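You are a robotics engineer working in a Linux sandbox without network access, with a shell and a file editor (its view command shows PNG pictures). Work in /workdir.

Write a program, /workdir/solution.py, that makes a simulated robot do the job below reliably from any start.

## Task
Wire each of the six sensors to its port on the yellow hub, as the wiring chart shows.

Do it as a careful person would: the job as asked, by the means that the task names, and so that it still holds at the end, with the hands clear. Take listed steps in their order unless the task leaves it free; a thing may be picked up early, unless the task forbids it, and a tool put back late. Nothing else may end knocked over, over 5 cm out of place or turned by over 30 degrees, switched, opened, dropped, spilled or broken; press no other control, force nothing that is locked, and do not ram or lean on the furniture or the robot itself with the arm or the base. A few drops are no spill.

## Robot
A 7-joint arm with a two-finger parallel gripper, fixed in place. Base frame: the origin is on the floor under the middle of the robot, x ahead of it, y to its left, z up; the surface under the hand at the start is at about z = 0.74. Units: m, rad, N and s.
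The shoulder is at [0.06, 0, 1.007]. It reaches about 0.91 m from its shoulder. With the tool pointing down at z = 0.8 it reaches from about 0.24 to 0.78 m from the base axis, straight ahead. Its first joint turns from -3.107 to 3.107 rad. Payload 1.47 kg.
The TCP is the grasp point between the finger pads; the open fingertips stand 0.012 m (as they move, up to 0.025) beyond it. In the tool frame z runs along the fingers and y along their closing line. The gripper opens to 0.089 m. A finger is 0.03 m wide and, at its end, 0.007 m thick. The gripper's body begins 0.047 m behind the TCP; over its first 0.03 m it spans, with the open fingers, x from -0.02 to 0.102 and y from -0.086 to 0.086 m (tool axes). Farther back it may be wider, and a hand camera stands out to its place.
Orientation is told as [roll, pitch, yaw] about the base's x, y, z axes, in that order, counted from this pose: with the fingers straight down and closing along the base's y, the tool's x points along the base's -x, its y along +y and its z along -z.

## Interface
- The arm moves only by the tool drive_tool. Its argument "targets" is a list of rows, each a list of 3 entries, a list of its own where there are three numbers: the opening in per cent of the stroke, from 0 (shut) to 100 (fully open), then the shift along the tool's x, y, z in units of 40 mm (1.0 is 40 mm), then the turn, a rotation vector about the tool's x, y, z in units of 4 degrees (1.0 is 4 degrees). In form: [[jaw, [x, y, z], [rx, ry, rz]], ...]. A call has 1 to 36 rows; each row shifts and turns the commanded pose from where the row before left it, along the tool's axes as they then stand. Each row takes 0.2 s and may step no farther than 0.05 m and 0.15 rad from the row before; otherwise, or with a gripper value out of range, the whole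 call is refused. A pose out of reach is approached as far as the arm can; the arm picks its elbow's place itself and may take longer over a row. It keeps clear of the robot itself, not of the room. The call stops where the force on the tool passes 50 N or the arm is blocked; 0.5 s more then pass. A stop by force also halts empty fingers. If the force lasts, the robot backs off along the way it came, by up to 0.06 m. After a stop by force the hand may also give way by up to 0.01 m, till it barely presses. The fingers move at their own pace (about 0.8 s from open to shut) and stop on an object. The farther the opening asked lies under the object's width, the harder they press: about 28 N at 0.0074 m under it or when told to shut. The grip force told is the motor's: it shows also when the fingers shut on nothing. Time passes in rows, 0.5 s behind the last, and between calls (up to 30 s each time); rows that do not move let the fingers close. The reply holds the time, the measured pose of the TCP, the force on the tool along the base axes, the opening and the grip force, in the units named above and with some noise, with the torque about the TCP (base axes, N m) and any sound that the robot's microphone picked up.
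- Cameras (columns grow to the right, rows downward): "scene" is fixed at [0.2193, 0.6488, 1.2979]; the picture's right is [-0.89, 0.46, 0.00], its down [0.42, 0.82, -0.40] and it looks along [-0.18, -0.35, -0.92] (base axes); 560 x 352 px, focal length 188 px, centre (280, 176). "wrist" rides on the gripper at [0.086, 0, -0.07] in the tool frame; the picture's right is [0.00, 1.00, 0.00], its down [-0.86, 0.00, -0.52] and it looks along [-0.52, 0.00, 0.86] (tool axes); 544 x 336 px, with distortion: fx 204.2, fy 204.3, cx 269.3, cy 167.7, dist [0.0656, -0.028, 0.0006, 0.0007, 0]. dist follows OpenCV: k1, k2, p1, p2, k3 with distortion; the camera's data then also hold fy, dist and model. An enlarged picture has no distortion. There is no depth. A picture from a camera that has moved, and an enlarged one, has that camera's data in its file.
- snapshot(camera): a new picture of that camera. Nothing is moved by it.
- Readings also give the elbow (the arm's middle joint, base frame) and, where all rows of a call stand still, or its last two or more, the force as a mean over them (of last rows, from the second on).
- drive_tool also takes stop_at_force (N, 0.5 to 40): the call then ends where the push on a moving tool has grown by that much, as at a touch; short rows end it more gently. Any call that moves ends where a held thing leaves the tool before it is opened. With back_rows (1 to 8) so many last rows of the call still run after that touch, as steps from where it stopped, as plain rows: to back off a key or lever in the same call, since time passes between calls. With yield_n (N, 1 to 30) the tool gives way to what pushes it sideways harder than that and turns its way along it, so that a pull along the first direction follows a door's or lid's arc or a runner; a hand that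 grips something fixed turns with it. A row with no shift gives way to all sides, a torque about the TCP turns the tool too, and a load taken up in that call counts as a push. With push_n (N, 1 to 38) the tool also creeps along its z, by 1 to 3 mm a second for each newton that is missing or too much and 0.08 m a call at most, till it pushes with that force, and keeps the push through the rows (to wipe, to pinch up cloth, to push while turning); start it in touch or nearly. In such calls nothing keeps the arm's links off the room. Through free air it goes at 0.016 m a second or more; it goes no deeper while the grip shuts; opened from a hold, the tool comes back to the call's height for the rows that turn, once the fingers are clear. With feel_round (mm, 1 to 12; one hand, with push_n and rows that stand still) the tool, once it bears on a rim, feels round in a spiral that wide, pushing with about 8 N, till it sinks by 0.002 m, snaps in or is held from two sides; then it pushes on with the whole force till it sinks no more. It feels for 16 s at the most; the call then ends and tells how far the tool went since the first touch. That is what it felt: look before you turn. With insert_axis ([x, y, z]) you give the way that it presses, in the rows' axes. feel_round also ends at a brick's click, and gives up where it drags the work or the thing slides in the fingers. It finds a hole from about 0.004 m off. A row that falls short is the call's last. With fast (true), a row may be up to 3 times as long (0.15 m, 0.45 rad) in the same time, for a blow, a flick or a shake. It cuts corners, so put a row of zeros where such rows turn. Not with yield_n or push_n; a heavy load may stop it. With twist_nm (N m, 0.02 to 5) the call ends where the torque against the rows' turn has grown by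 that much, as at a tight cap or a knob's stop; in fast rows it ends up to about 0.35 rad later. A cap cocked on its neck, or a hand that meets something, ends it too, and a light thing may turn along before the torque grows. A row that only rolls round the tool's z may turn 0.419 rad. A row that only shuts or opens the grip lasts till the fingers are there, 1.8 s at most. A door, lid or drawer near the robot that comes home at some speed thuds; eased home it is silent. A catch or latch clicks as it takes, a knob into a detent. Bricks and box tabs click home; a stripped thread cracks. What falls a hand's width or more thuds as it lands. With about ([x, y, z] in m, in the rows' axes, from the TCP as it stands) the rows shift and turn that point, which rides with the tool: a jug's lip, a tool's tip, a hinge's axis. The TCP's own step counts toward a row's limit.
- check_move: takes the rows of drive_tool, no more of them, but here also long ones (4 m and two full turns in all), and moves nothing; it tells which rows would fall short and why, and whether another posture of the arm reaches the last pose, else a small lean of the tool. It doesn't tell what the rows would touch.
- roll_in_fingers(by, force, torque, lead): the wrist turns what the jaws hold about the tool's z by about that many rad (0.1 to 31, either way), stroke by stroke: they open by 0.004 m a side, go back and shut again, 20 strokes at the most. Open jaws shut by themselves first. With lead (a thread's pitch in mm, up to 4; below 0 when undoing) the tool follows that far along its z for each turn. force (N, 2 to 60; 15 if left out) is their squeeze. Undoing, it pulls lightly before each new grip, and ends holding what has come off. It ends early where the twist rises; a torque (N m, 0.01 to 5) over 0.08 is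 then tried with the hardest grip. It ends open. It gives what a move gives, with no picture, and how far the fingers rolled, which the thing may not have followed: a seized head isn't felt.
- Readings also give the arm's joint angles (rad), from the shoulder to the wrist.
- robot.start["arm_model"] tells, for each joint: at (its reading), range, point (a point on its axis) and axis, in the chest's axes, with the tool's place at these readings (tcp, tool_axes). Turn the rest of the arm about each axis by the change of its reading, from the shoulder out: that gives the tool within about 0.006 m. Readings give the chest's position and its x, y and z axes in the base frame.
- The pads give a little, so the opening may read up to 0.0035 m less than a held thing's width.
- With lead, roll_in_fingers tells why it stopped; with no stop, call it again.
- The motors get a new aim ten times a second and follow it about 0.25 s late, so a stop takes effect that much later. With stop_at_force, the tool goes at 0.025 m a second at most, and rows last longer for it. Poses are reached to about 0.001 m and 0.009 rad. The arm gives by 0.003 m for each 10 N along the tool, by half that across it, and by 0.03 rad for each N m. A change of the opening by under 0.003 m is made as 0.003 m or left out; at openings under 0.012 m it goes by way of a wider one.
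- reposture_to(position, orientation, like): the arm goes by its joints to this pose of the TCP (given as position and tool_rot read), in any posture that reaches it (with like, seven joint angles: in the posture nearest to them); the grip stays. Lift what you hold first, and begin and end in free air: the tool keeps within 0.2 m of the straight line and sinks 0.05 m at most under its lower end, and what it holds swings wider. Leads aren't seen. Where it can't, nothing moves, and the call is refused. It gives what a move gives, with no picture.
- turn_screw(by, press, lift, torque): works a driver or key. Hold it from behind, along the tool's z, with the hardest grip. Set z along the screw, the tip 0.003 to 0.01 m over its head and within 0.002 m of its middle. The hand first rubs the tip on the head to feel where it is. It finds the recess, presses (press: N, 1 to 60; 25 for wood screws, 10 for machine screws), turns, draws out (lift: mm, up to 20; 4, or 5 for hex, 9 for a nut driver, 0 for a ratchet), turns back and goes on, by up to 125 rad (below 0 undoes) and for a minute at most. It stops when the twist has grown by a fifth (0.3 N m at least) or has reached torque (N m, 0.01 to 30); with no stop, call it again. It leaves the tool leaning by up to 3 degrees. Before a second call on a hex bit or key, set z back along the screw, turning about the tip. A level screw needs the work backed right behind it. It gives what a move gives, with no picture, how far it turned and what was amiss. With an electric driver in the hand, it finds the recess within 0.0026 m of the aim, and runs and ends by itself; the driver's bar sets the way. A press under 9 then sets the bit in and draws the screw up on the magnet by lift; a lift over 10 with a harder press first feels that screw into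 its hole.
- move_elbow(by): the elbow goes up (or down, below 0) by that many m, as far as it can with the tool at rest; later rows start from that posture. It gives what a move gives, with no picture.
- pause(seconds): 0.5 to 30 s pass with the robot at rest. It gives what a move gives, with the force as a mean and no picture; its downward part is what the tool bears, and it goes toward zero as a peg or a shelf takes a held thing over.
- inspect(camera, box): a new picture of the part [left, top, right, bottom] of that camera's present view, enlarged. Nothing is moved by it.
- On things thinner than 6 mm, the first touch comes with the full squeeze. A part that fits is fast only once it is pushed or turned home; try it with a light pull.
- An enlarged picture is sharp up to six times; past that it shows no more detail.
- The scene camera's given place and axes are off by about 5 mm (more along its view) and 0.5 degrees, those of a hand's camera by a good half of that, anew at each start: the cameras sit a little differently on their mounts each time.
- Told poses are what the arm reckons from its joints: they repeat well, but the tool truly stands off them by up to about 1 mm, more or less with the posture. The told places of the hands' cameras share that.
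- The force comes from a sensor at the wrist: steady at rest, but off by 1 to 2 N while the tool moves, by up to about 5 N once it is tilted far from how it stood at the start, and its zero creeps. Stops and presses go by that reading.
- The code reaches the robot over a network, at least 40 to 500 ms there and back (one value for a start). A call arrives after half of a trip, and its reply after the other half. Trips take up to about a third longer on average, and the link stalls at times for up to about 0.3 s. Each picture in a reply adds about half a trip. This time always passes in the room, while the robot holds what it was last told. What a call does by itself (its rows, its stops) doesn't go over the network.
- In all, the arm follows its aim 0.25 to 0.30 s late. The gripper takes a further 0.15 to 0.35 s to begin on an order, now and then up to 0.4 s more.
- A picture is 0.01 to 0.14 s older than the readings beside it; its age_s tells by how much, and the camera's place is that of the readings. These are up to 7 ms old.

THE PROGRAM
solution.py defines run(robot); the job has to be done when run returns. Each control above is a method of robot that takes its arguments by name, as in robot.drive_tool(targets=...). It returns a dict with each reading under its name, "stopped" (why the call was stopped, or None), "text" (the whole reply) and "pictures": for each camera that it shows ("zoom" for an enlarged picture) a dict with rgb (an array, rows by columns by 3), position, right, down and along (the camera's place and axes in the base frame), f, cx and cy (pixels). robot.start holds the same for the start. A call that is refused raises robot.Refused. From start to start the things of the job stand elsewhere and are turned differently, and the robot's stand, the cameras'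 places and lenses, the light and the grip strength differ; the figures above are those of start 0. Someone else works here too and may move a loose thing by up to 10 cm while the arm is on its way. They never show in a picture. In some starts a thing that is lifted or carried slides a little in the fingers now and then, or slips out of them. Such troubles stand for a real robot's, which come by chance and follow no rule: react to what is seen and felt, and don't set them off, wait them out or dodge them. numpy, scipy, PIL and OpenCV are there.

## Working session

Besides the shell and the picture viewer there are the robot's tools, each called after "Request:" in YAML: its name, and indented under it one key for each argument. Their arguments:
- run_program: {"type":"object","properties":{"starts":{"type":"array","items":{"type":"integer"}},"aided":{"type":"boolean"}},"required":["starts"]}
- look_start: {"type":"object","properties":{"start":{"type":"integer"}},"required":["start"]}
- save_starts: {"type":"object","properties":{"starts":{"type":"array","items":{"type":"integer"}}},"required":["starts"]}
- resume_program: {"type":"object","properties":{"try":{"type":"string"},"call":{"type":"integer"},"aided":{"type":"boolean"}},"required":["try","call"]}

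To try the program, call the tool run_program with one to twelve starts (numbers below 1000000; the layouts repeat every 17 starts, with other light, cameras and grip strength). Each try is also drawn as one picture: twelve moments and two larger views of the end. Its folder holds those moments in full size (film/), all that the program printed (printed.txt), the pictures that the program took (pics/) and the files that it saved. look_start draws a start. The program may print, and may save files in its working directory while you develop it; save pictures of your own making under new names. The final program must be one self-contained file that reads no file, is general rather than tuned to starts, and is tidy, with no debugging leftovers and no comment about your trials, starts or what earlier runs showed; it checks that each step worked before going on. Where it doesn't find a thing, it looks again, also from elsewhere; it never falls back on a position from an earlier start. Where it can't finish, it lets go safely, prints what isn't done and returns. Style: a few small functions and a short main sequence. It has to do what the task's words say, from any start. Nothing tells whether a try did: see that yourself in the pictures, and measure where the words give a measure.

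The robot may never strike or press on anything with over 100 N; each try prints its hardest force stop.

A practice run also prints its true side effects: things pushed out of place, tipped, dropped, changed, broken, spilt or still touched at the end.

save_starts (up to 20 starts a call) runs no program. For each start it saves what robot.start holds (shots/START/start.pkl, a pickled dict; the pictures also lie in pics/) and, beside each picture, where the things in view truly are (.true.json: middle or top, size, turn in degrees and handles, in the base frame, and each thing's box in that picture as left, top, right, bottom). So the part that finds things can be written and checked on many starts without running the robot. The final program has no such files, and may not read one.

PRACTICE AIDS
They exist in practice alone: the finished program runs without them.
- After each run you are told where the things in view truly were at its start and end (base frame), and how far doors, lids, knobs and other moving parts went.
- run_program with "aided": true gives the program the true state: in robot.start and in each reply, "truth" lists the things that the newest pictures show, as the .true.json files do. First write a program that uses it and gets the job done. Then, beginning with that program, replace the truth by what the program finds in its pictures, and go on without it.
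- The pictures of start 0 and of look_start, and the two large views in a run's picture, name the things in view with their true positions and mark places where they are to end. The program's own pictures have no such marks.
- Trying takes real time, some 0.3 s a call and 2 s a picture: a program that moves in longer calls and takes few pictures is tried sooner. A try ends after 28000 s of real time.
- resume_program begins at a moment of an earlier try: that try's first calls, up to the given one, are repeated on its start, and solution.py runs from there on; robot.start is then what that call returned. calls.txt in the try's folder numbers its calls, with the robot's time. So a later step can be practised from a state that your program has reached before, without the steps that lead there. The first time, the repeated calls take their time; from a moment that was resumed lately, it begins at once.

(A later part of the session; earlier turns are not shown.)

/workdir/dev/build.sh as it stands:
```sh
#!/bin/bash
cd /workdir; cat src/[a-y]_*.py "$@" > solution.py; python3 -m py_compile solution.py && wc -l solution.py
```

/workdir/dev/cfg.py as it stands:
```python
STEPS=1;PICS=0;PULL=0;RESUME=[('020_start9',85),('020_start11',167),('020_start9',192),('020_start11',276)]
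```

```bash
cd /workdir && cat src/b_model.py dev/util.py dev/lg.sh dev/show.py dev/last.py dev/t24.py; nproc; free -g; df -h /workdir
```

```text
# ---------------------------------------------------------------- shapes of the things
# Board frame: on the table under the hub's middle and under the row of sockets;
# x points from the sockets to the parking strip, z up.

TABLE_Z = 0.74
TOP = 46 * MM
STRIP_TOP = 20.5 * MM
PORTS = np.array([[0, y, 46] for y in (92.5, 55.5, 18.5, -18.5, -55.5, -92.5)]) * MM
SENSORS = np.array([[0, y, 46] for y in (275, 215, 155, -155, -215, -275)]) * MM
SOCKETS = np.vstack([PORTS, SENSORS])
HOLES = np.array([[75, side * y, 20.5] for side in (-1, 1) for y in (23, 77, 123, 177, 223, 277)]) * MM
RING_RADIUS, BORE_RADIUS, HOLE_RADIUS = 8.65 * MM, 3.1 * MM, 7.65 * MM
HOLE_DEPTH = 17 * MM
BLOCKS = np.array([[[-50, -115, -9], [20, 115, 46]],
                   [[-45, 128, -9], [20, 302, 46]],
                   [[-45, -302, -9], [20, -128, 46]],
                   [[-70, -315, -9], [30, 315, 5]],
                   [[63, -293, -9], [87, 293, 20.5]]]) * MM
FITTINGS = np.array([[[-80, 128, -9], [-45, 302, 44]],
                     [[-82, -302, -9], [-45, -128, 40]],
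                     [[-30, -334, -9], [-10, 334, 6]],
                     [[65, -312, -9], [85, 312, 6]]]) * MM
TABLE = np.array([[[-2, -2, -1], [2, 2, 0]]], float)
SOLIDS = np.vstack([BLOCKS, FITTINGS, TABLE])
# Room taken by the chart's stand, a second stand and a box.
FURNITURE = np.array([[[275, -240, 0], [500, 240, 500]],
                      [[220, 370, 0], [500, 800, 400]],
                      [[-110, 505, 0], [60, 800, 100]]]) * MM

# Plug frame: where the axes of the body and the boot meet; z away from the pin, x along the boot.
# Each part is (axis, outline as [place along the axis, radius]).
BODY = (2, np.array([[-15, 6.0], [-13, 6.9], [5.3, 6.9], [7.5, 5.9]]) * MM)
BOOT = (0, np.array([[0, 5.95], [11, 5.95], [14.5, 4.95], [17.5, 4.05], [20, 3.0]]) * MM)
COLLAR = (2, np.array([[-26.3, 6.0], [-25.3, 6.9], [-15.7, 6.9], [-15, 6.3]]) * MM)
PIN = (2, np.array([[-35, 1.2], [-33, 2.7], [-26, 2.7]]) * MM)
PARTS = (BODY, BOOT, COLLAR, PIN)
PIN_TIP = np.array([0, 0, -35]) * MM
BOOT_END = np.array([20, 0, 0]) * MM
BOOT_WIDTH, BODY_WIDTH = 8 * MM, 13.8 * MM
HOME = -9 * MM
CORD_RADIUS = 2 * MM
CORD_LENGTH = 0.325

# Tool frame.
TIP_Z = 25.3 * MM
PAD_HALF = 15.5 * MM
FULL_OPENING = 0.089
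WRIST_CAMERA = np.array([0.086, 0, -0.07])


def finger_boxes(opening):
    """Plates, backings and knuckles of both fingers, in the tool frame."""
    drop = 13.0 * max(0.0, (opening - 0.025) / 0.064) ** 1.9
    half = opening / MM / 2
    right = np.array([[[-15.5, half, -15], [15.5, half + 7, 25.3]],
                      [[-8.5, half + 7, -15], [8.5, half + 14, 17]],
                      [[-14, half + 2, -48], [14, half + 17, -15]],
                      [[-8, half + 17, -48], [8, half + 33, -27]]]) - [0, 0, drop]
    left = right[:, ::-1] * [0, -1, 0] + right * [1, 0, 1]
    return np.vstack([right, left]) * MM


def hand_boxes(opening):
    """The whole hand with its camera, in the tool frame."""
    link = 57 + opening / MM / 3
    fixed = np.array([[[-8, -link, -65], [8, link, -37]],
                      [[-25, -51, -80], [25, 51, -47]],
                      [[-38, -52, -210], [38, 52, -80]],
                      [[-60, -19, -122], [-30, 19, -78]],
                      [[30, -22, -135], [112, 22, -60]]]) * MM
    return np.vstack([finger_boxes(opening), fixed])


import pickle, time, os
np.set_printoptions(precision=4,suppress=True,linewidth=170)
P=lambda q:(q.p,q.R)
def pack(v): return (dict(rgb=v.rgb,f=v.f,cx=v.centre[0],cy=v.centre[1],position=v.told.p,right=v.told.R[:,0],down=v.told.R[:,1],along=v.told.R[:,2]),P(v.told_hand),v.opening)
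def fmt(p): return '%s z%s x%s'%((p.p*1e3).round(1),p.R[:,2].round(2),p.R[:,0].round(2))
class Counted:
    def __init__(s,robot,n=0,start=None): s.r=robot;s.n=n;s.start=start or robot.start;s.t=0;s.Refused=robot.Refused
    def __getattr__(s,k):
        f=getattr(s.r,k)
        def g(**kw):
            s.n+=1;r=f(**kw);s.t=r.get('t',s.t)
            if r.get('stopped') or 'heard' in r['text']: LOG('   call',s.n,(r.get('stopped') or '')[:40],[l for l in r['text'].split('\n') if 'heard' in l],np.round(r['ft_force'],1),'open %.4f'%r['opening'])
            return r
        return g
def LOG(*a):
    with open('log.txt','a') as f: print(*a,file=f)
def save(bench,scene=None):
    d=dict(start=bench.robot.start,frame=P(bench.arm.frame),mount=P(bench.eyes.mount),white=bench.white,wiring=bench.wiring,seated={k:P(v) for k,v in bench.seated.items()},t=bench.robot.t,jaw=bench.arm.jaw,failures=bench.failures,straightened=bench.straightened)
    if scene is not None:
        d.update(views=[pack(v) for v in scene.views],plugs=[P(p) for p in scene.plugs],leads=[(l.colour,[scene.plugs.index(p) for p in l.plugs],l.cord,l.clarity) for l in scene.leads])
        cv2.imwrite('sk%04d.png'%bench.robot.n,sketch(scene.leads,scene.plugs))
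    pickle.dump(d,open('st%04d.pkl'%bench.robot.n,'wb'))
def restore(robot,run,n):
    d=pickle.load(open('/workdir/runs/%s/st%04d.pkl'%(run,n),'rb'))
    bench=Bench(Counted(robot,n,d['start']) if robot else type('R',(),dict(start=d['start'])))
    bench.arm.frame,bench.eyes.mount,bench.white,bench.wiring=Pose(*d['frame']),Pose(*d['mount']),d['white'],d['wiring']
    bench.seated={k:Pose(*v) for k,v in d['seated'].items()}
    if robot: bench.arm.note(robot.start)
    bench.arm.jaw=d['jaw'];scene=None;bench.failures=[f for f in d.get('failures',[]) if isinstance(f,tuple)];bench.straightened=d.get('straightened',[])
    if 'views' in d:
        plugs=[next((q for q in bench.seated.values() if norm(q.p-p[0])<1e-9),Pose(*p)) for p in d['plugs']]
        scene=Scene([View(p,Pose(*h),o).placed(bench.arm.frame,bench.eyes.mount) for p,h,o in d['views']],plugs,[Lead(c,[plugs[i] for i in I],cord,cl) for c,I,cord,cl in d['leads']])
    return bench,scene
def draw(view,plugs=(),cords=(),scale=1.0,pts=None):
    im=cv2.resize(view.rgb[:,:,::-1],None,fx=scale,fy=scale,interpolation=cv2.INTER_CUBIC)
    F=lambda P:np.round(((view.project(P)+.5)*scale-.5)*16).astype(np.int32)
    for k,p in enumerate(plugs):
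        if not view.shows(p.p,-200): continue
        for part in PARTS: cv2.polylines(im,[cv2.convexHull(F(p(plug_skin((part,),0.001))))],True,(0,255,0),1,cv2.LINE_AA,4)
    for c in cords: cv2.polylines(im,[F(c)],False,(255,255,0),1,cv2.LINE_AA,4)
    if pts is not None:
        for q in F(pts): cv2.circle(im,tuple(q.tolist()),16,(255,0,255),-1,cv2.LINE_AA,4)
    return im
PAL=[(0,220,255),(255,255,255),(0,0,0),(0,200,0),(0,0,220),(200,0,160)]
def sketch(leads,plugs,w=960,h=580):
    im=np.full((h,w,3),(150,120,100),np.uint8)
    F=lambda Q:np.c_[w/2-Q[:,1]*1000,300-Q[:,0]*1000].round().astype(np.int32)
    for lo,hi in BLOCKS[[3,0,1,2,4]]:
        a,b=F(np.array([lo,hi]));cv2.rectangle(im,a.tolist(),b.tolist(),(110,110,110) if hi[2]>.01 else (170,170,170),-1)
    for q in F(np.vstack([SOCKETS,HOLES])): cv2.circle(im,q.tolist(),6,(190,190,190),1)
    for p in plugs:
        for part in PARTS[::-1]: cv2.fillConvexPoly(im,cv2.convexHull(F(p(plug_skin((part,),.002)))),(0,130,255) if part is BODY or part is BOOT else (220,220,220))
    seg=sorted(((l.cord[k][2],k,l) for l in leads for k in range(len(l.cord)-1)),key=lambda t:t[0])
    for z,k,l in seg:
        a,b=F(l.cord[k:k+2]);cv2.line(im,a.tolist(),b.tolist(),PAL[l.colour],int(2+z/.025) if l.clarity[k]>.05 else 1)
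    return im
SHOTS=[]
def shot(label,im):
    im=np.ascontiguousarray(cv2.resize(im,(480,300),interpolation=cv2.INTER_AREA));cv2.putText(im,label,(3,14),0,0.5,(0,255,255),1);SHOTS.append(im)
    L=SHOTS+[SHOTS[0]*0]*(-len(SHOTS)%4)
    cv2.imwrite('sheet.png',np.vstack([np.hstack(L[i:i+4]) for i in range(0,len(L),4)]))
def scene_shot(bench,label,point=None,zoom=3):
    v=View(bench.robot.start['pictures']['scene']).placed(bench.arm.frame,ORIGIN)
    c=v.project(bench.arm.pose.p if point is None else point);h=np.array([280,176])/zoom;c=np.clip(c,h,np.array([560,352])-h)
    shot(label,bench.robot.inspect(camera='scene',box=np.r_[c-h,c+h].tolist())['pictures']['zoom']['rgb'][:,:,::-1])
def wrist_shot(bench,label,point,zoom=1.05,plugs=()):
    shot(label,draw(bench.eyes.look_at(point,zoom),plugs))
#!/bin/bash
for r in "$@"; do echo "#### $r"; grep -v '^wiring' /workdir/runs/$r/log.txt | sed 's/drive_tool //; s/: the force on the tool changed.*got//; s/tip moved/d/' | cut -c1-170; done
# usage: show.py run call x y [n] [size]  -> sketch + crops round a place
exec(open('/workdir/dev/load.py').read());_crop=crop;exec(open('/workdir/dev/util.py').read())
def panel(run,n,c,k=3,size=.13,out=380):
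    b,sc=restore(None,run,n);c=np.array(c,float)
    ims=[cv2.resize(sketch(sc.leads,sc.plugs),(out*960//580,out),interpolation=cv2.INTER_AREA)]
    for v in views_of(sc.views,c,k): ims.append(crop(v,c,sc.plugs,[l.cord for l in sc.leads],size,out))
    ims+=[np.zeros((out,out,3),np.uint8)]*(k+1-len(ims))
    cv2.putText(ims[0],'%s %d'%(run,n),(3,14),0,.5,(0,255,255))
    return np.hstack(ims)
if __name__=='__main__':
    rows=[]
    for a in sys.argv[1:]:
        a=a.split(',');rows.append(panel(a[0],int(a[1]),[float(a[2]),float(a[3]),.02],3,float(a[4]) if len(a)>4 else .13))
    cv2.imwrite('v/m.png',np.vstack(rows))
# usage: last.py run ... -> crops round the loose plug of the half lead in the last state, plus pictures named in PAT
exec(open('/workdir/dev/show.py').read().split("if __name__")[0])
rows=[]
for a in sys.argv[1:]:
    a=a.split(',');run=a[0];n=int(a[1]) if len(a)>1 else int(sorted(glob.glob('runs/%s/st*.pkl'%run))[-1][-8:-4])
    b,sc=restore(None,run,n)
    c=[p.p for l in sc.leads for p in l.plugs if not is_loose(b,l) and p not in b.seated.values()]
    im=panel(run,n,c[0] if c else [0,0,0],2,.07,300)
    f=[f for f in sorted(glob.glob('runs/%s/d*_ran.jpg'%run)) if int(f.split('/d')[-1][:4])<n]
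    rows.append(np.hstack([cv2.resize(cv2.imread(f[-1]),(486,300)) if f else np.zeros((300,486,3),np.uint8),im]))
cv2.imwrite('v/m.png',np.vstack(rows))
exec(open('/workdir/dev/load.py').read());exec(open('/workdir/dev/util.py').read())
for a in sys.argv[1:]:
    run,n=a.split(',');b,sc=restore(None,run,int(n));t=time.time()
    old=dict(b.seated);sc=b.scene_in(sc.views)
    for s,p in b.seated.items():
        seen=views_of(sc.views,p.p);q=refine_plug(p,seen,[o for o in b.seated.values() if o is not p])[0]
        print('  ',s,len(seen),'turned %.2f'%angle_between(p.R[:,0],old[s].R[:,0]),'share %.2f'%orange_share(p,seen),((q.p-p.p)*1e3).round(1),'tilt %.2f'%np.arccos(q.R[2,2]))
    st=choose_step(b,sc);print(a,sorted(b.seated),st.action and st.action.__name__,st.sockets,'%.2f'%st.cost,st.grasp.index,'%.1fs'%(time.time()-t))
2
               total        used        free      shared  buff/cache   available
Mem:               3           0           3           0           0           3
Swap:              0           0           0
Filesystem      Size  Used Avail Use% Mounted on
/dev/vda        252G  3.0G   79G   4% /
```

```bash
cd /workdir && echo "STEPS=6;PICS=1;PULL=0;RESUME=[]" > dev/cfg.py && dev/build.sh dev/util.py dev/main.py
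```

```text
2064 solution.py
```

Request:
run_program:
  starts: [0,1,2,3,4,5,9,11]

```text
start 0: the program ran to its end; ended at 902 s after 415 calls; force stops 0; side effects: none; picture: runs/026_start0/film.png
truly, at the start (base frame, m): yellow sensor lead middle [0.243, 0.673, 0.77]; orange sensor plug middle [0.276, 0.726, 0.747], turned -86.0 degrees; orange sensor plug middle [0.171, 0.666, 0.746], turned 141.0 degrees; white sensor lead middle [0.253, 0.706, 0.791]; orange sensor plug middle [0.31, 0.605, 0.748], turned -123.0 degrees; orange sensor plug middle [0.238, 0.763, 0.746], turned 168.0 degrees; black sensor lead middle [0.538, 0.422, 0.761]; orange sensor plug middle [0.483, 0.426, 0.75], turned -132.0 degrees; orange sensor plug middle [0.547, 0.37, 0.749], turned 44.0 degrees; green sensor lead middle [0.684, 0.464, 0.751]; orange sensor plug middle [0.583, 0.482, 0.754], turned -119.0 degrees; orange sensor plug middle [0.618, 0.463, 0.747], turned 12.0 degrees; red sensor lead middle [0.65, 0.33, 0.759]; orange sensor plug middle [0.569, 0.395, 0.765], turned -45.0 degrees; purple sensor lead middle [0.685, 0.365, 0.756]; orange sensor plug middle [0.579, 0.351, 0.761], turned -119.0 degrees
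truly, at the end (base frame, m): yellow sensor lead middle [0.243, 0.673, 0.77]; orange sensor plug middle [0.276, 0.726, 0.747], turned -86.0 degrees; orange sensor plug middle [0.171, 0.666, 0.746], turned 141.0 degrees; white sensor lead middle [0.253, 0.706, 0.791]; orange sensor plug middle [0.31, 0.605, 0.748], turned -123.0 degrees; orange sensor plug middle [0.238, 0.763, 0.746], turned 168.0 degrees; black sensor lead middle [0.537, 0.422, 0.764]; orange sensor plug middle [0.484, 0.428, 0.749], turned -133.0 degrees; orange sensor plug middle [0.544, 0.371, 0.749], turned 50.0 degrees; green sensor lead middle [0.313, 0.443, 0.806]; orange sensor plug middle [0.432, 0.408, 0.798], turned 126.0 degrees; orange sensor plug middle [0.27, 0.57, 0.798], turned 160.0 degrees; red sensor lead middle [0.45, 0.333, 0.808]; orange sensor plug middle [0.405, 0.436, 0.8], turned 95.0 degrees; orange sensor plug middle [0.57, 0.27, 0.798], turned 109.0 degrees; purple sensor lead middle [0.233, 0.473, 0.781]
Looking again: the cord caught
seated 5 steps 7 t 901 real 1930

start 1: the program ran to its end; ended at 936 s after 480 calls; force stops 0; side effects: none; picture: runs/026_start1/film.png
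truly, at the start (base frame, m): yellow sensor lead middle [0.692, -0.153, 0.777]; orange sensor plug middle [0.687, -0.224, 0.75], turned 130.0 degrees; orange sensor plug middle [0.779, -0.175, 0.746], turned 111.0 degrees; white sensor lead middle [0.722, -0.215, 0.777]; orange sensor plug middle [0.717, -0.173, 0.748], turned -25.0 degrees; orange sensor plug middle [0.792, -0.256, 0.746], turned 111.0 degrees; black sensor lead middle [0.667, -0.345, 0.771]; orange sensor plug middle [0.573, -0.392, 0.765], turned -137.0 degrees; orange sensor plug middle [0.742, -0.231, 0.746], turned -145.0 degrees; green sensor lead middle [0.567, -0.383, 0.78]; orange sensor plug middle [0.507, -0.396, 0.749], turned -26.0 degrees; orange sensor plug middle [0.597, -0.329, 0.749], turned 169.0 degrees; red sensor lead middle [0.357, -0.672, 0.754]; orange sensor plug middle [0.359, -0.74, 0.746], turned 46.0 degrees; orange sensor plug middle [0.335, -0.704, 0.749], turned -50.0 degrees; purple sensor lead middle [0.284, -0.68, 0.753]
truly, at the end (base frame, m): yellow sensor lead middle [0.692, -0.153, 0.777]; orange sensor plug middle [0.687, -0.224, 0.75], turned 130.0 degrees; orange sensor plug middle [0.779, -0.175, 0.746], turned 111.0 degrees; white sensor lead middle [0.722, -0.215, 0.777]; orange sensor plug middle [0.717, -0.173, 0.748], turned -25.0 degrees; orange sensor plug middle [0.792, -0.256, 0.746], turned 111.0 degrees; black sensor lead middle [0.667, -0.345, 0.771]; orange sensor plug middle [0.573, -0.392, 0.765], turned -137.0 degrees; orange sensor plug middle [0.742, -0.231, 0.746], turned -145.0 degrees; green sensor lead middle [0.567, -0.383, 0.78]; orange sensor plug middle [0.507, -0.396, 0.749], turned -26.0 degrees; orange sensor plug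 middle [0.597, -0.329, 0.749], turned 169.0 degrees; red sensor lead middle [0.293, -0.386, 0.766]; orange sensor plug middle [0.415, -0.424, 0.798], turned 54.0 degrees; orange sensor plug middle [0.236, -0.437, 0.747], turned 173.0 degrees; purple sensor lead middle [0.465, -0.256, 0.76]
Looking again: the plug did not click in
Looking again: the plug did not click in
Looking again: the thing slipped out
Looking again: the plug is not seen in the hand
seated 1 steps 7 t 936 real 1983

start 2: the program ran to its end; ended at 897 s after 381 calls; force stops 0; side effects: none; picture: runs/026_start2/film.png
truly, at the start (base frame, m): yellow sensor lead middle [0.6, 0.337, 0.758]; orange sensor plug middle [0.594, 0.221, 0.757], turned 153.0 degrees; orange sensor plug middle [0.604, 0.468, 0.748], turned -52.0 degrees; white sensor lead middle [0.739, 0.227, 0.755]; orange sensor plug middle [0.684, 0.248, 0.749], turned 35.0 degrees; orange sensor plug middle [0.7, 0.179, 0.753], turned -180.0 degrees; black sensor lead middle [0.717, 0.148, 0.753]; orange sensor plug middle [0.632, 0.176, 0.765], turned -93.0 degrees; orange sensor plug middle [0.632, 0.123, 0.765], turned -90.0 degrees; green sensor lead middle [0.605, 0.095, 0.773]; orange sensor plug middle [0.596, 0.03, 0.749], turned -175.0 degrees; orange sensor plug middle [0.59, 0.154, 0.749], turned 153.0 degrees; red sensor lead middle [0.583, -0.051, 0.77]; orange sensor plug middle [0.598, -0.125, 0.749], turned -11.0 degrees; orange sensor plug middle [0.591, -0.071, 0.749], turned 22.0 degrees; purple sensor lead middle [0.634, -0.242, 0.788]
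truly, at the end (base frame, m): yellow sensor lead middle [0.486, 0.203, 0.811]; orange sensor plug middle [0.545, 0.085, 0.8], turned 45.0 degrees; orange sensor plug middle [0.544, 0.312, 0.798], turned 117.0 degrees; white sensor lead middle [0.427, 0.139, 0.766]; orange sensor plug middle [0.544, 0.12, 0.798], turned 74.0 degrees; orange sensor plug middle [0.408, 0.066, 0.754], turned -116.0 degrees; black sensor lead middle [0.716, 0.148, 0.754]; orange sensor plug middle [0.631, 0.176, 0.765], turned -93.0 degrees; orange sensor plug middle [0.632, 0.123, 0.765], turned -90.0 degrees; green sensor lead middle [0.605, 0.095, 0.774]; orange sensor plug middle [0.596, 0.03, 0.749], turned -175.0 degrees; orange sensor plug middle [0.59, 0.154, 0.749], turned 153.0 degrees; red sensor lead middle [0.583, -0.051, 0.77]; purple sensor lead middle [0.634, -0.242, 0.788]; label middle [0.486, 0.67, 0.815], turned -90.0 degrees; label feeder middle [0.531, 0.67, 0.777], turned -90.0 degrees
Looking again: the plug is not seen in the hand
seated 3 steps 7 t 896 real 1824

start 3: the program ran to its end; ended at 843 s after 390 calls; force stops 0; side effects: none; picture: runs/026_start3/film.png
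truly, at the start (base frame, m): yellow sensor lead middle [0.324, 0.601, 0.762]; orange sensor plug middle [0.35, 0.691, 0.747], turned 92.0 degrees; orange sensor plug middle [0.215, 0.637, 0.747], turned 91.0 degrees; white sensor lead middle [0.43, 0.569, 0.759]; orange sensor plug middle [0.376, 0.53, 0.749], turned 61.0 degrees; orange sensor plug middle [0.466, 0.498, 0.765], turned -45.0 degrees; black sensor lead middle [0.436, 0.439, 0.814]; orange sensor plug middle [0.415, 0.495, 0.748], turned 64.0 degrees; orange sensor plug middle [0.47, 0.447, 0.749], turned 43.0 degrees; green sensor lead middle [0.697, 0.461, 0.755]; orange sensor plug middle [0.65, 0.431, 0.747], turned 11.0 degrees; orange sensor plug middle [0.674, 0.38, 0.752], turned 59.0 degrees; red sensor lead middle [0.778, 0.346, 0.744]; orange sensor plug middle [0.729, 0.341, 0.747], turned -148.0 degrees; orange sensor plug middle [0.751, 0.296, 0.746], turned -169.0 degrees; purple sensor lead middle [0.689, 0.321, 0.759]
truly, at the end (base frame, m): yellow sensor lead middle [0.54, 0.242, 0.797]; orange sensor plug middle [0.641, 0.199, 0.798], turned 109.0 degrees; orange sensor plug middle [0.478, 0.361, 0.798], turned 143.0 degrees; white sensor lead middle [0.43, 0.569, 0.759]; orange sensor plug middle [0.376, 0.53, 0.749], turned 61.0 degrees; orange sensor plug middle [0.466, 0.498, 0.765], turned -45.0 degrees; black sensor lead middle [0.436, 0.439, 0.814]; orange sensor plug middle [0.415, 0.495, 0.748], turned 64.0 degrees; orange sensor plug middle [0.47, 0.447, 0.749], turned 43.0 degrees; green sensor lead middle [0.574, 0.179, 0.778]; orange sensor plug middle [0.683, 0.157, 0.798], turned 111.0 degrees; orange sensor plug middle [0.533, 0.307, 0.799], turned 175.0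 degrees; red sensor lead middle [0.778, 0.346, 0.744]; orange sensor plug middle [0.729, 0.341, 0.747], turned -148.0 degrees; orange sensor plug middle [0.751, 0.296, 0.746], turned -169.0 degrees; purple sensor lead middle [0.689, 0.322, 0.758]
Looking again: the fingers did not close on the thing
seated 4 steps 7 t 842 real 1810

start 4: the program did not end by itself; ended at 311 s after 174 calls; force stops 0; side effects: red sensor lead is still touched; picture: runs/026_start4/film.png
truly, at the start (base frame, m): yellow sensor lead middle [0.399, 0.7, 0.76]; orange sensor plug middle [0.341, 0.626, 0.764], turned 53.0 degrees; orange sensor plug middle [0.391, 0.759, 0.746], turned 15.0 degrees; white sensor lead middle [0.409, 0.653, 0.759]; orange sensor plug middle [0.383, 0.588, 0.761], turned -127.0 degrees; orange sensor plug middle [0.333, 0.74, 0.748], turned 59.0 degrees; black sensor lead middle [0.572, 0.56, 0.75]; orange sensor plug middle [0.576, 0.546, 0.747], turned -146.0 degrees; orange sensor plug middle [0.629, 0.515, 0.749], turned -28.0 degrees; green sensor lead middle [0.534, 0.485, 0.768]; orange sensor plug middle [0.526, 0.461, 0.75], turned 45.0 degrees; orange sensor plug middle [0.48, 0.5, 0.76], turned 150.0 degrees; red sensor lead middle [0.717, 0.296, 0.76]; orange sensor plug middle [0.64, 0.395, 0.765], turned -46.0 degrees; orange sensor plug middle [0.738, 0.202, 0.746], turned -58.0 degrees; purple sensor lead middle [0.731, 0.363, 0.762]
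truly, at the end (base frame, m): yellow sensor lead middle [0.399, 0.7, 0.76]; orange sensor plug middle [0.341, 0.626, 0.764], turned 52.0 degrees; orange sensor plug middle [0.391, 0.759, 0.746], turned 15.0 degrees; white sensor lead middle [0.407, 0.646, 0.759]; orange sensor plug middle [0.382, 0.587, 0.759], turned -137.0 degrees; orange sensor plug middle [0.333, 0.74, 0.748], turned 59.0 degrees; black sensor lead middle [0.572, 0.56, 0.75]; orange sensor plug middle [0.576, 0.546, 0.747], turned -146.0 degrees; orange sensor plug middle [0.629, 0.515, 0.749], turned -28.0 degrees; green sensor lead middle [0.534, 0.485, 0.768]; orange sensor plug middle [0.526, 0.461, 0.75], turned 45.0 degrees; orange sensor plug middle [0.48, 0.5, 0.76], turned 150.0 degrees; red sensor lead middle [0.362, 0.4, 0.809]; orange sensor plug middle [0.503, 0.408, 0.799], turned 122.0 degrees; orange sensor plug middle [0.293, 0.384, 0.757], turned -151.0 degrees; purple sensor lead middle [0.706, 0.36, 0.766]
Looking again: the plug did not turn

start 5: the simulator could not run this start; take another

start 9: the program ran to its end; ended at 770 s after 293 calls; force stops 0; side effects: none; picture: runs/026_start9/film.png
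truly, at the start (base frame, m): yellow sensor lead middle [0.643, 0.398, 0.751]; orange sensor plug middle [0.583, 0.377, 0.757], turned 3.0 degrees; orange sensor plug middle [0.569, 0.423, 0.746], turned -15.0 degrees; white sensor lead middle [0.753, 0.131, 0.752]; orange sensor plug middle [0.715, 0.183, 0.747], turned -82.0 degrees; orange sensor plug middle [0.698, 0.122, 0.749], turned -136.0 degrees; black sensor lead middle [0.661, 0.045, 0.759]; orange sensor plug middle [0.632, 0.127, 0.765], turned -90.0 degrees; orange sensor plug middle [0.594, -0.007, 0.749], turned 6.0 degrees; green sensor lead middle [0.63, 0.033, 0.762]; orange sensor plug middle [0.581, 0.163, 0.764], turned 161.0 degrees; orange sensor plug middle [0.59, -0.086, 0.763], turned -69.0 degrees; red sensor lead middle [0.681, -0.19, 0.774]; orange sensor plug middle [0.593, -0.141, 0.751], turned 179.0 degrees; orange sensor plug middle [0.675, -0.251, 0.748], turned 150.0 degrees; purple sensor lead middle [0.679, -0.234, 0.752]
truly, at the end (base frame, m): yellow sensor lead middle [0.641, 0.397, 0.748]; orange sensor plug middle [0.58, 0.378, 0.75], turned 2.0 degrees; orange sensor plug middle [0.569, 0.423, 0.746], turned -15.0 degrees; white sensor lead middle [0.753, 0.131, 0.752]; orange sensor plug middle [0.715, 0.183, 0.747], turned -82.0 degrees; orange sensor plug middle [0.698, 0.122, 0.749], turned -136.0 degrees; black sensor lead middle [0.423, 0.11, 0.77]; orange sensor plug middle [0.364, 0.189, 0.746], turned 111.0 degrees; green sensor lead middle [0.63, 0.033, 0.762]; orange sensor plug middle [0.581, 0.163, 0.764], turned 161.0 degrees; orange sensor plug middle [0.59, -0.086, 0.763], turned -69.0 degrees; red sensor lead middle [0.681, -0.19, 0.774]; purple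 sensor lead middle [0.679, -0.234, 0.752]; label middle [0.486, 0.62, 0.815], turned -90.0 degrees; label feeder middle [0.531, 0.62, 0.777], turned -90.0 degrees; mailer right inner wall middle [0.43, 0.751, 0.741], turned to 0.0 degrees (shut 90.0, open 0.0)
truly, parts that move: mailer right inner wall turns from 90 (shut) to 0 (open) degrees: 0 at the start, 0 to 0 on the way, 0 at the end
seated 1 steps 7 t 762 real 1672

start 11: the program ran to its end; ended at 1155 s after 496 calls; force stops 0; side effects: none; picture: runs/026_start11/film.png
truly, at the start (base frame, m): yellow sensor lead middle [0.667, 0.388, 0.745]; orange sensor plug middle [0.567, 0.415, 0.748], turned 99.0 degrees; orange sensor plug middle [0.61, 0.368, 0.749], turned -78.0 degrees; white sensor lead middle [0.667, 0.226, 0.75]; orange sensor plug middle [0.59, 0.21, 0.764], turned -61.0 degrees; orange sensor plug middle [0.641, 0.31, 0.747], turned 93.0 degrees; black sensor lead middle [0.568, 0.057, 0.79]; orange sensor plug middle [0.599, 0.168, 0.749], turned -6.0 degrees; orange sensor plug middle [0.593, -0.089, 0.749], turned 161.0 degrees; green sensor lead middle [0.764, -0.088, 0.757]; orange sensor plug middle [0.708, -0.048, 0.747], turned -170.0 degrees; orange sensor plug middle [0.707, -0.13, 0.749], turned -97.0 degrees; red sensor lead middle [0.617, -0.048, 0.77]; orange sensor plug middle [0.595, 0.096, 0.757], turned 47.0 degrees; orange sensor plug middle [0.596, -0.161, 0.759], turned -113.0 degrees; purple sensor lead middle [0.658, -0.314, 0.751]
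truly, at the end (base frame, m): yellow sensor lead middle [0.667, 0.388, 0.745]; orange sensor plug middle [0.567, 0.415, 0.748], turned 99.0 degrees; orange sensor plug middle [0.61, 0.368, 0.749], turned -78.0 degrees; white sensor lead middle [0.667, 0.226, 0.75]; orange sensor plug middle [0.59, 0.21, 0.764], turned -61.0 degrees; orange sensor plug middle [0.641, 0.31, 0.747], turned 93.0 degrees; black sensor lead middle [0.453, 0.048, 0.768]; orange sensor plug middle [0.374, 0.038, 0.746], turned -106.0 degrees; orange sensor plug middle [0.486, 0.155, 0.767], turned -121.0 degrees; green sensor lead middle [0.764, -0.088, 0.757]; orange sensor plug middle [0.708, -0.048, 0.747], turned -170.0 degrees; orange sensor plug middle [0.707, -0.13, 0.749], turned -97.0 degrees; red sensor lead middle [0.617, -0.047, 0.77]; orange sensor plug middle [0.595, 0.097, 0.757], turned 47.0 degrees; orange sensor plug middle [0.597, -0.161, 0.759], turned -111.0 degrees; purple sensor lead middle [0.658, -0.314, 0.751]
Looking again: the plug is not seen in the hand
Looking again: the plug is not seen in the hand
Looking again: the thing slipped out
Looking again: the plug is not seen in the hand
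seated 0 steps 7 t 1154 real 2035
```

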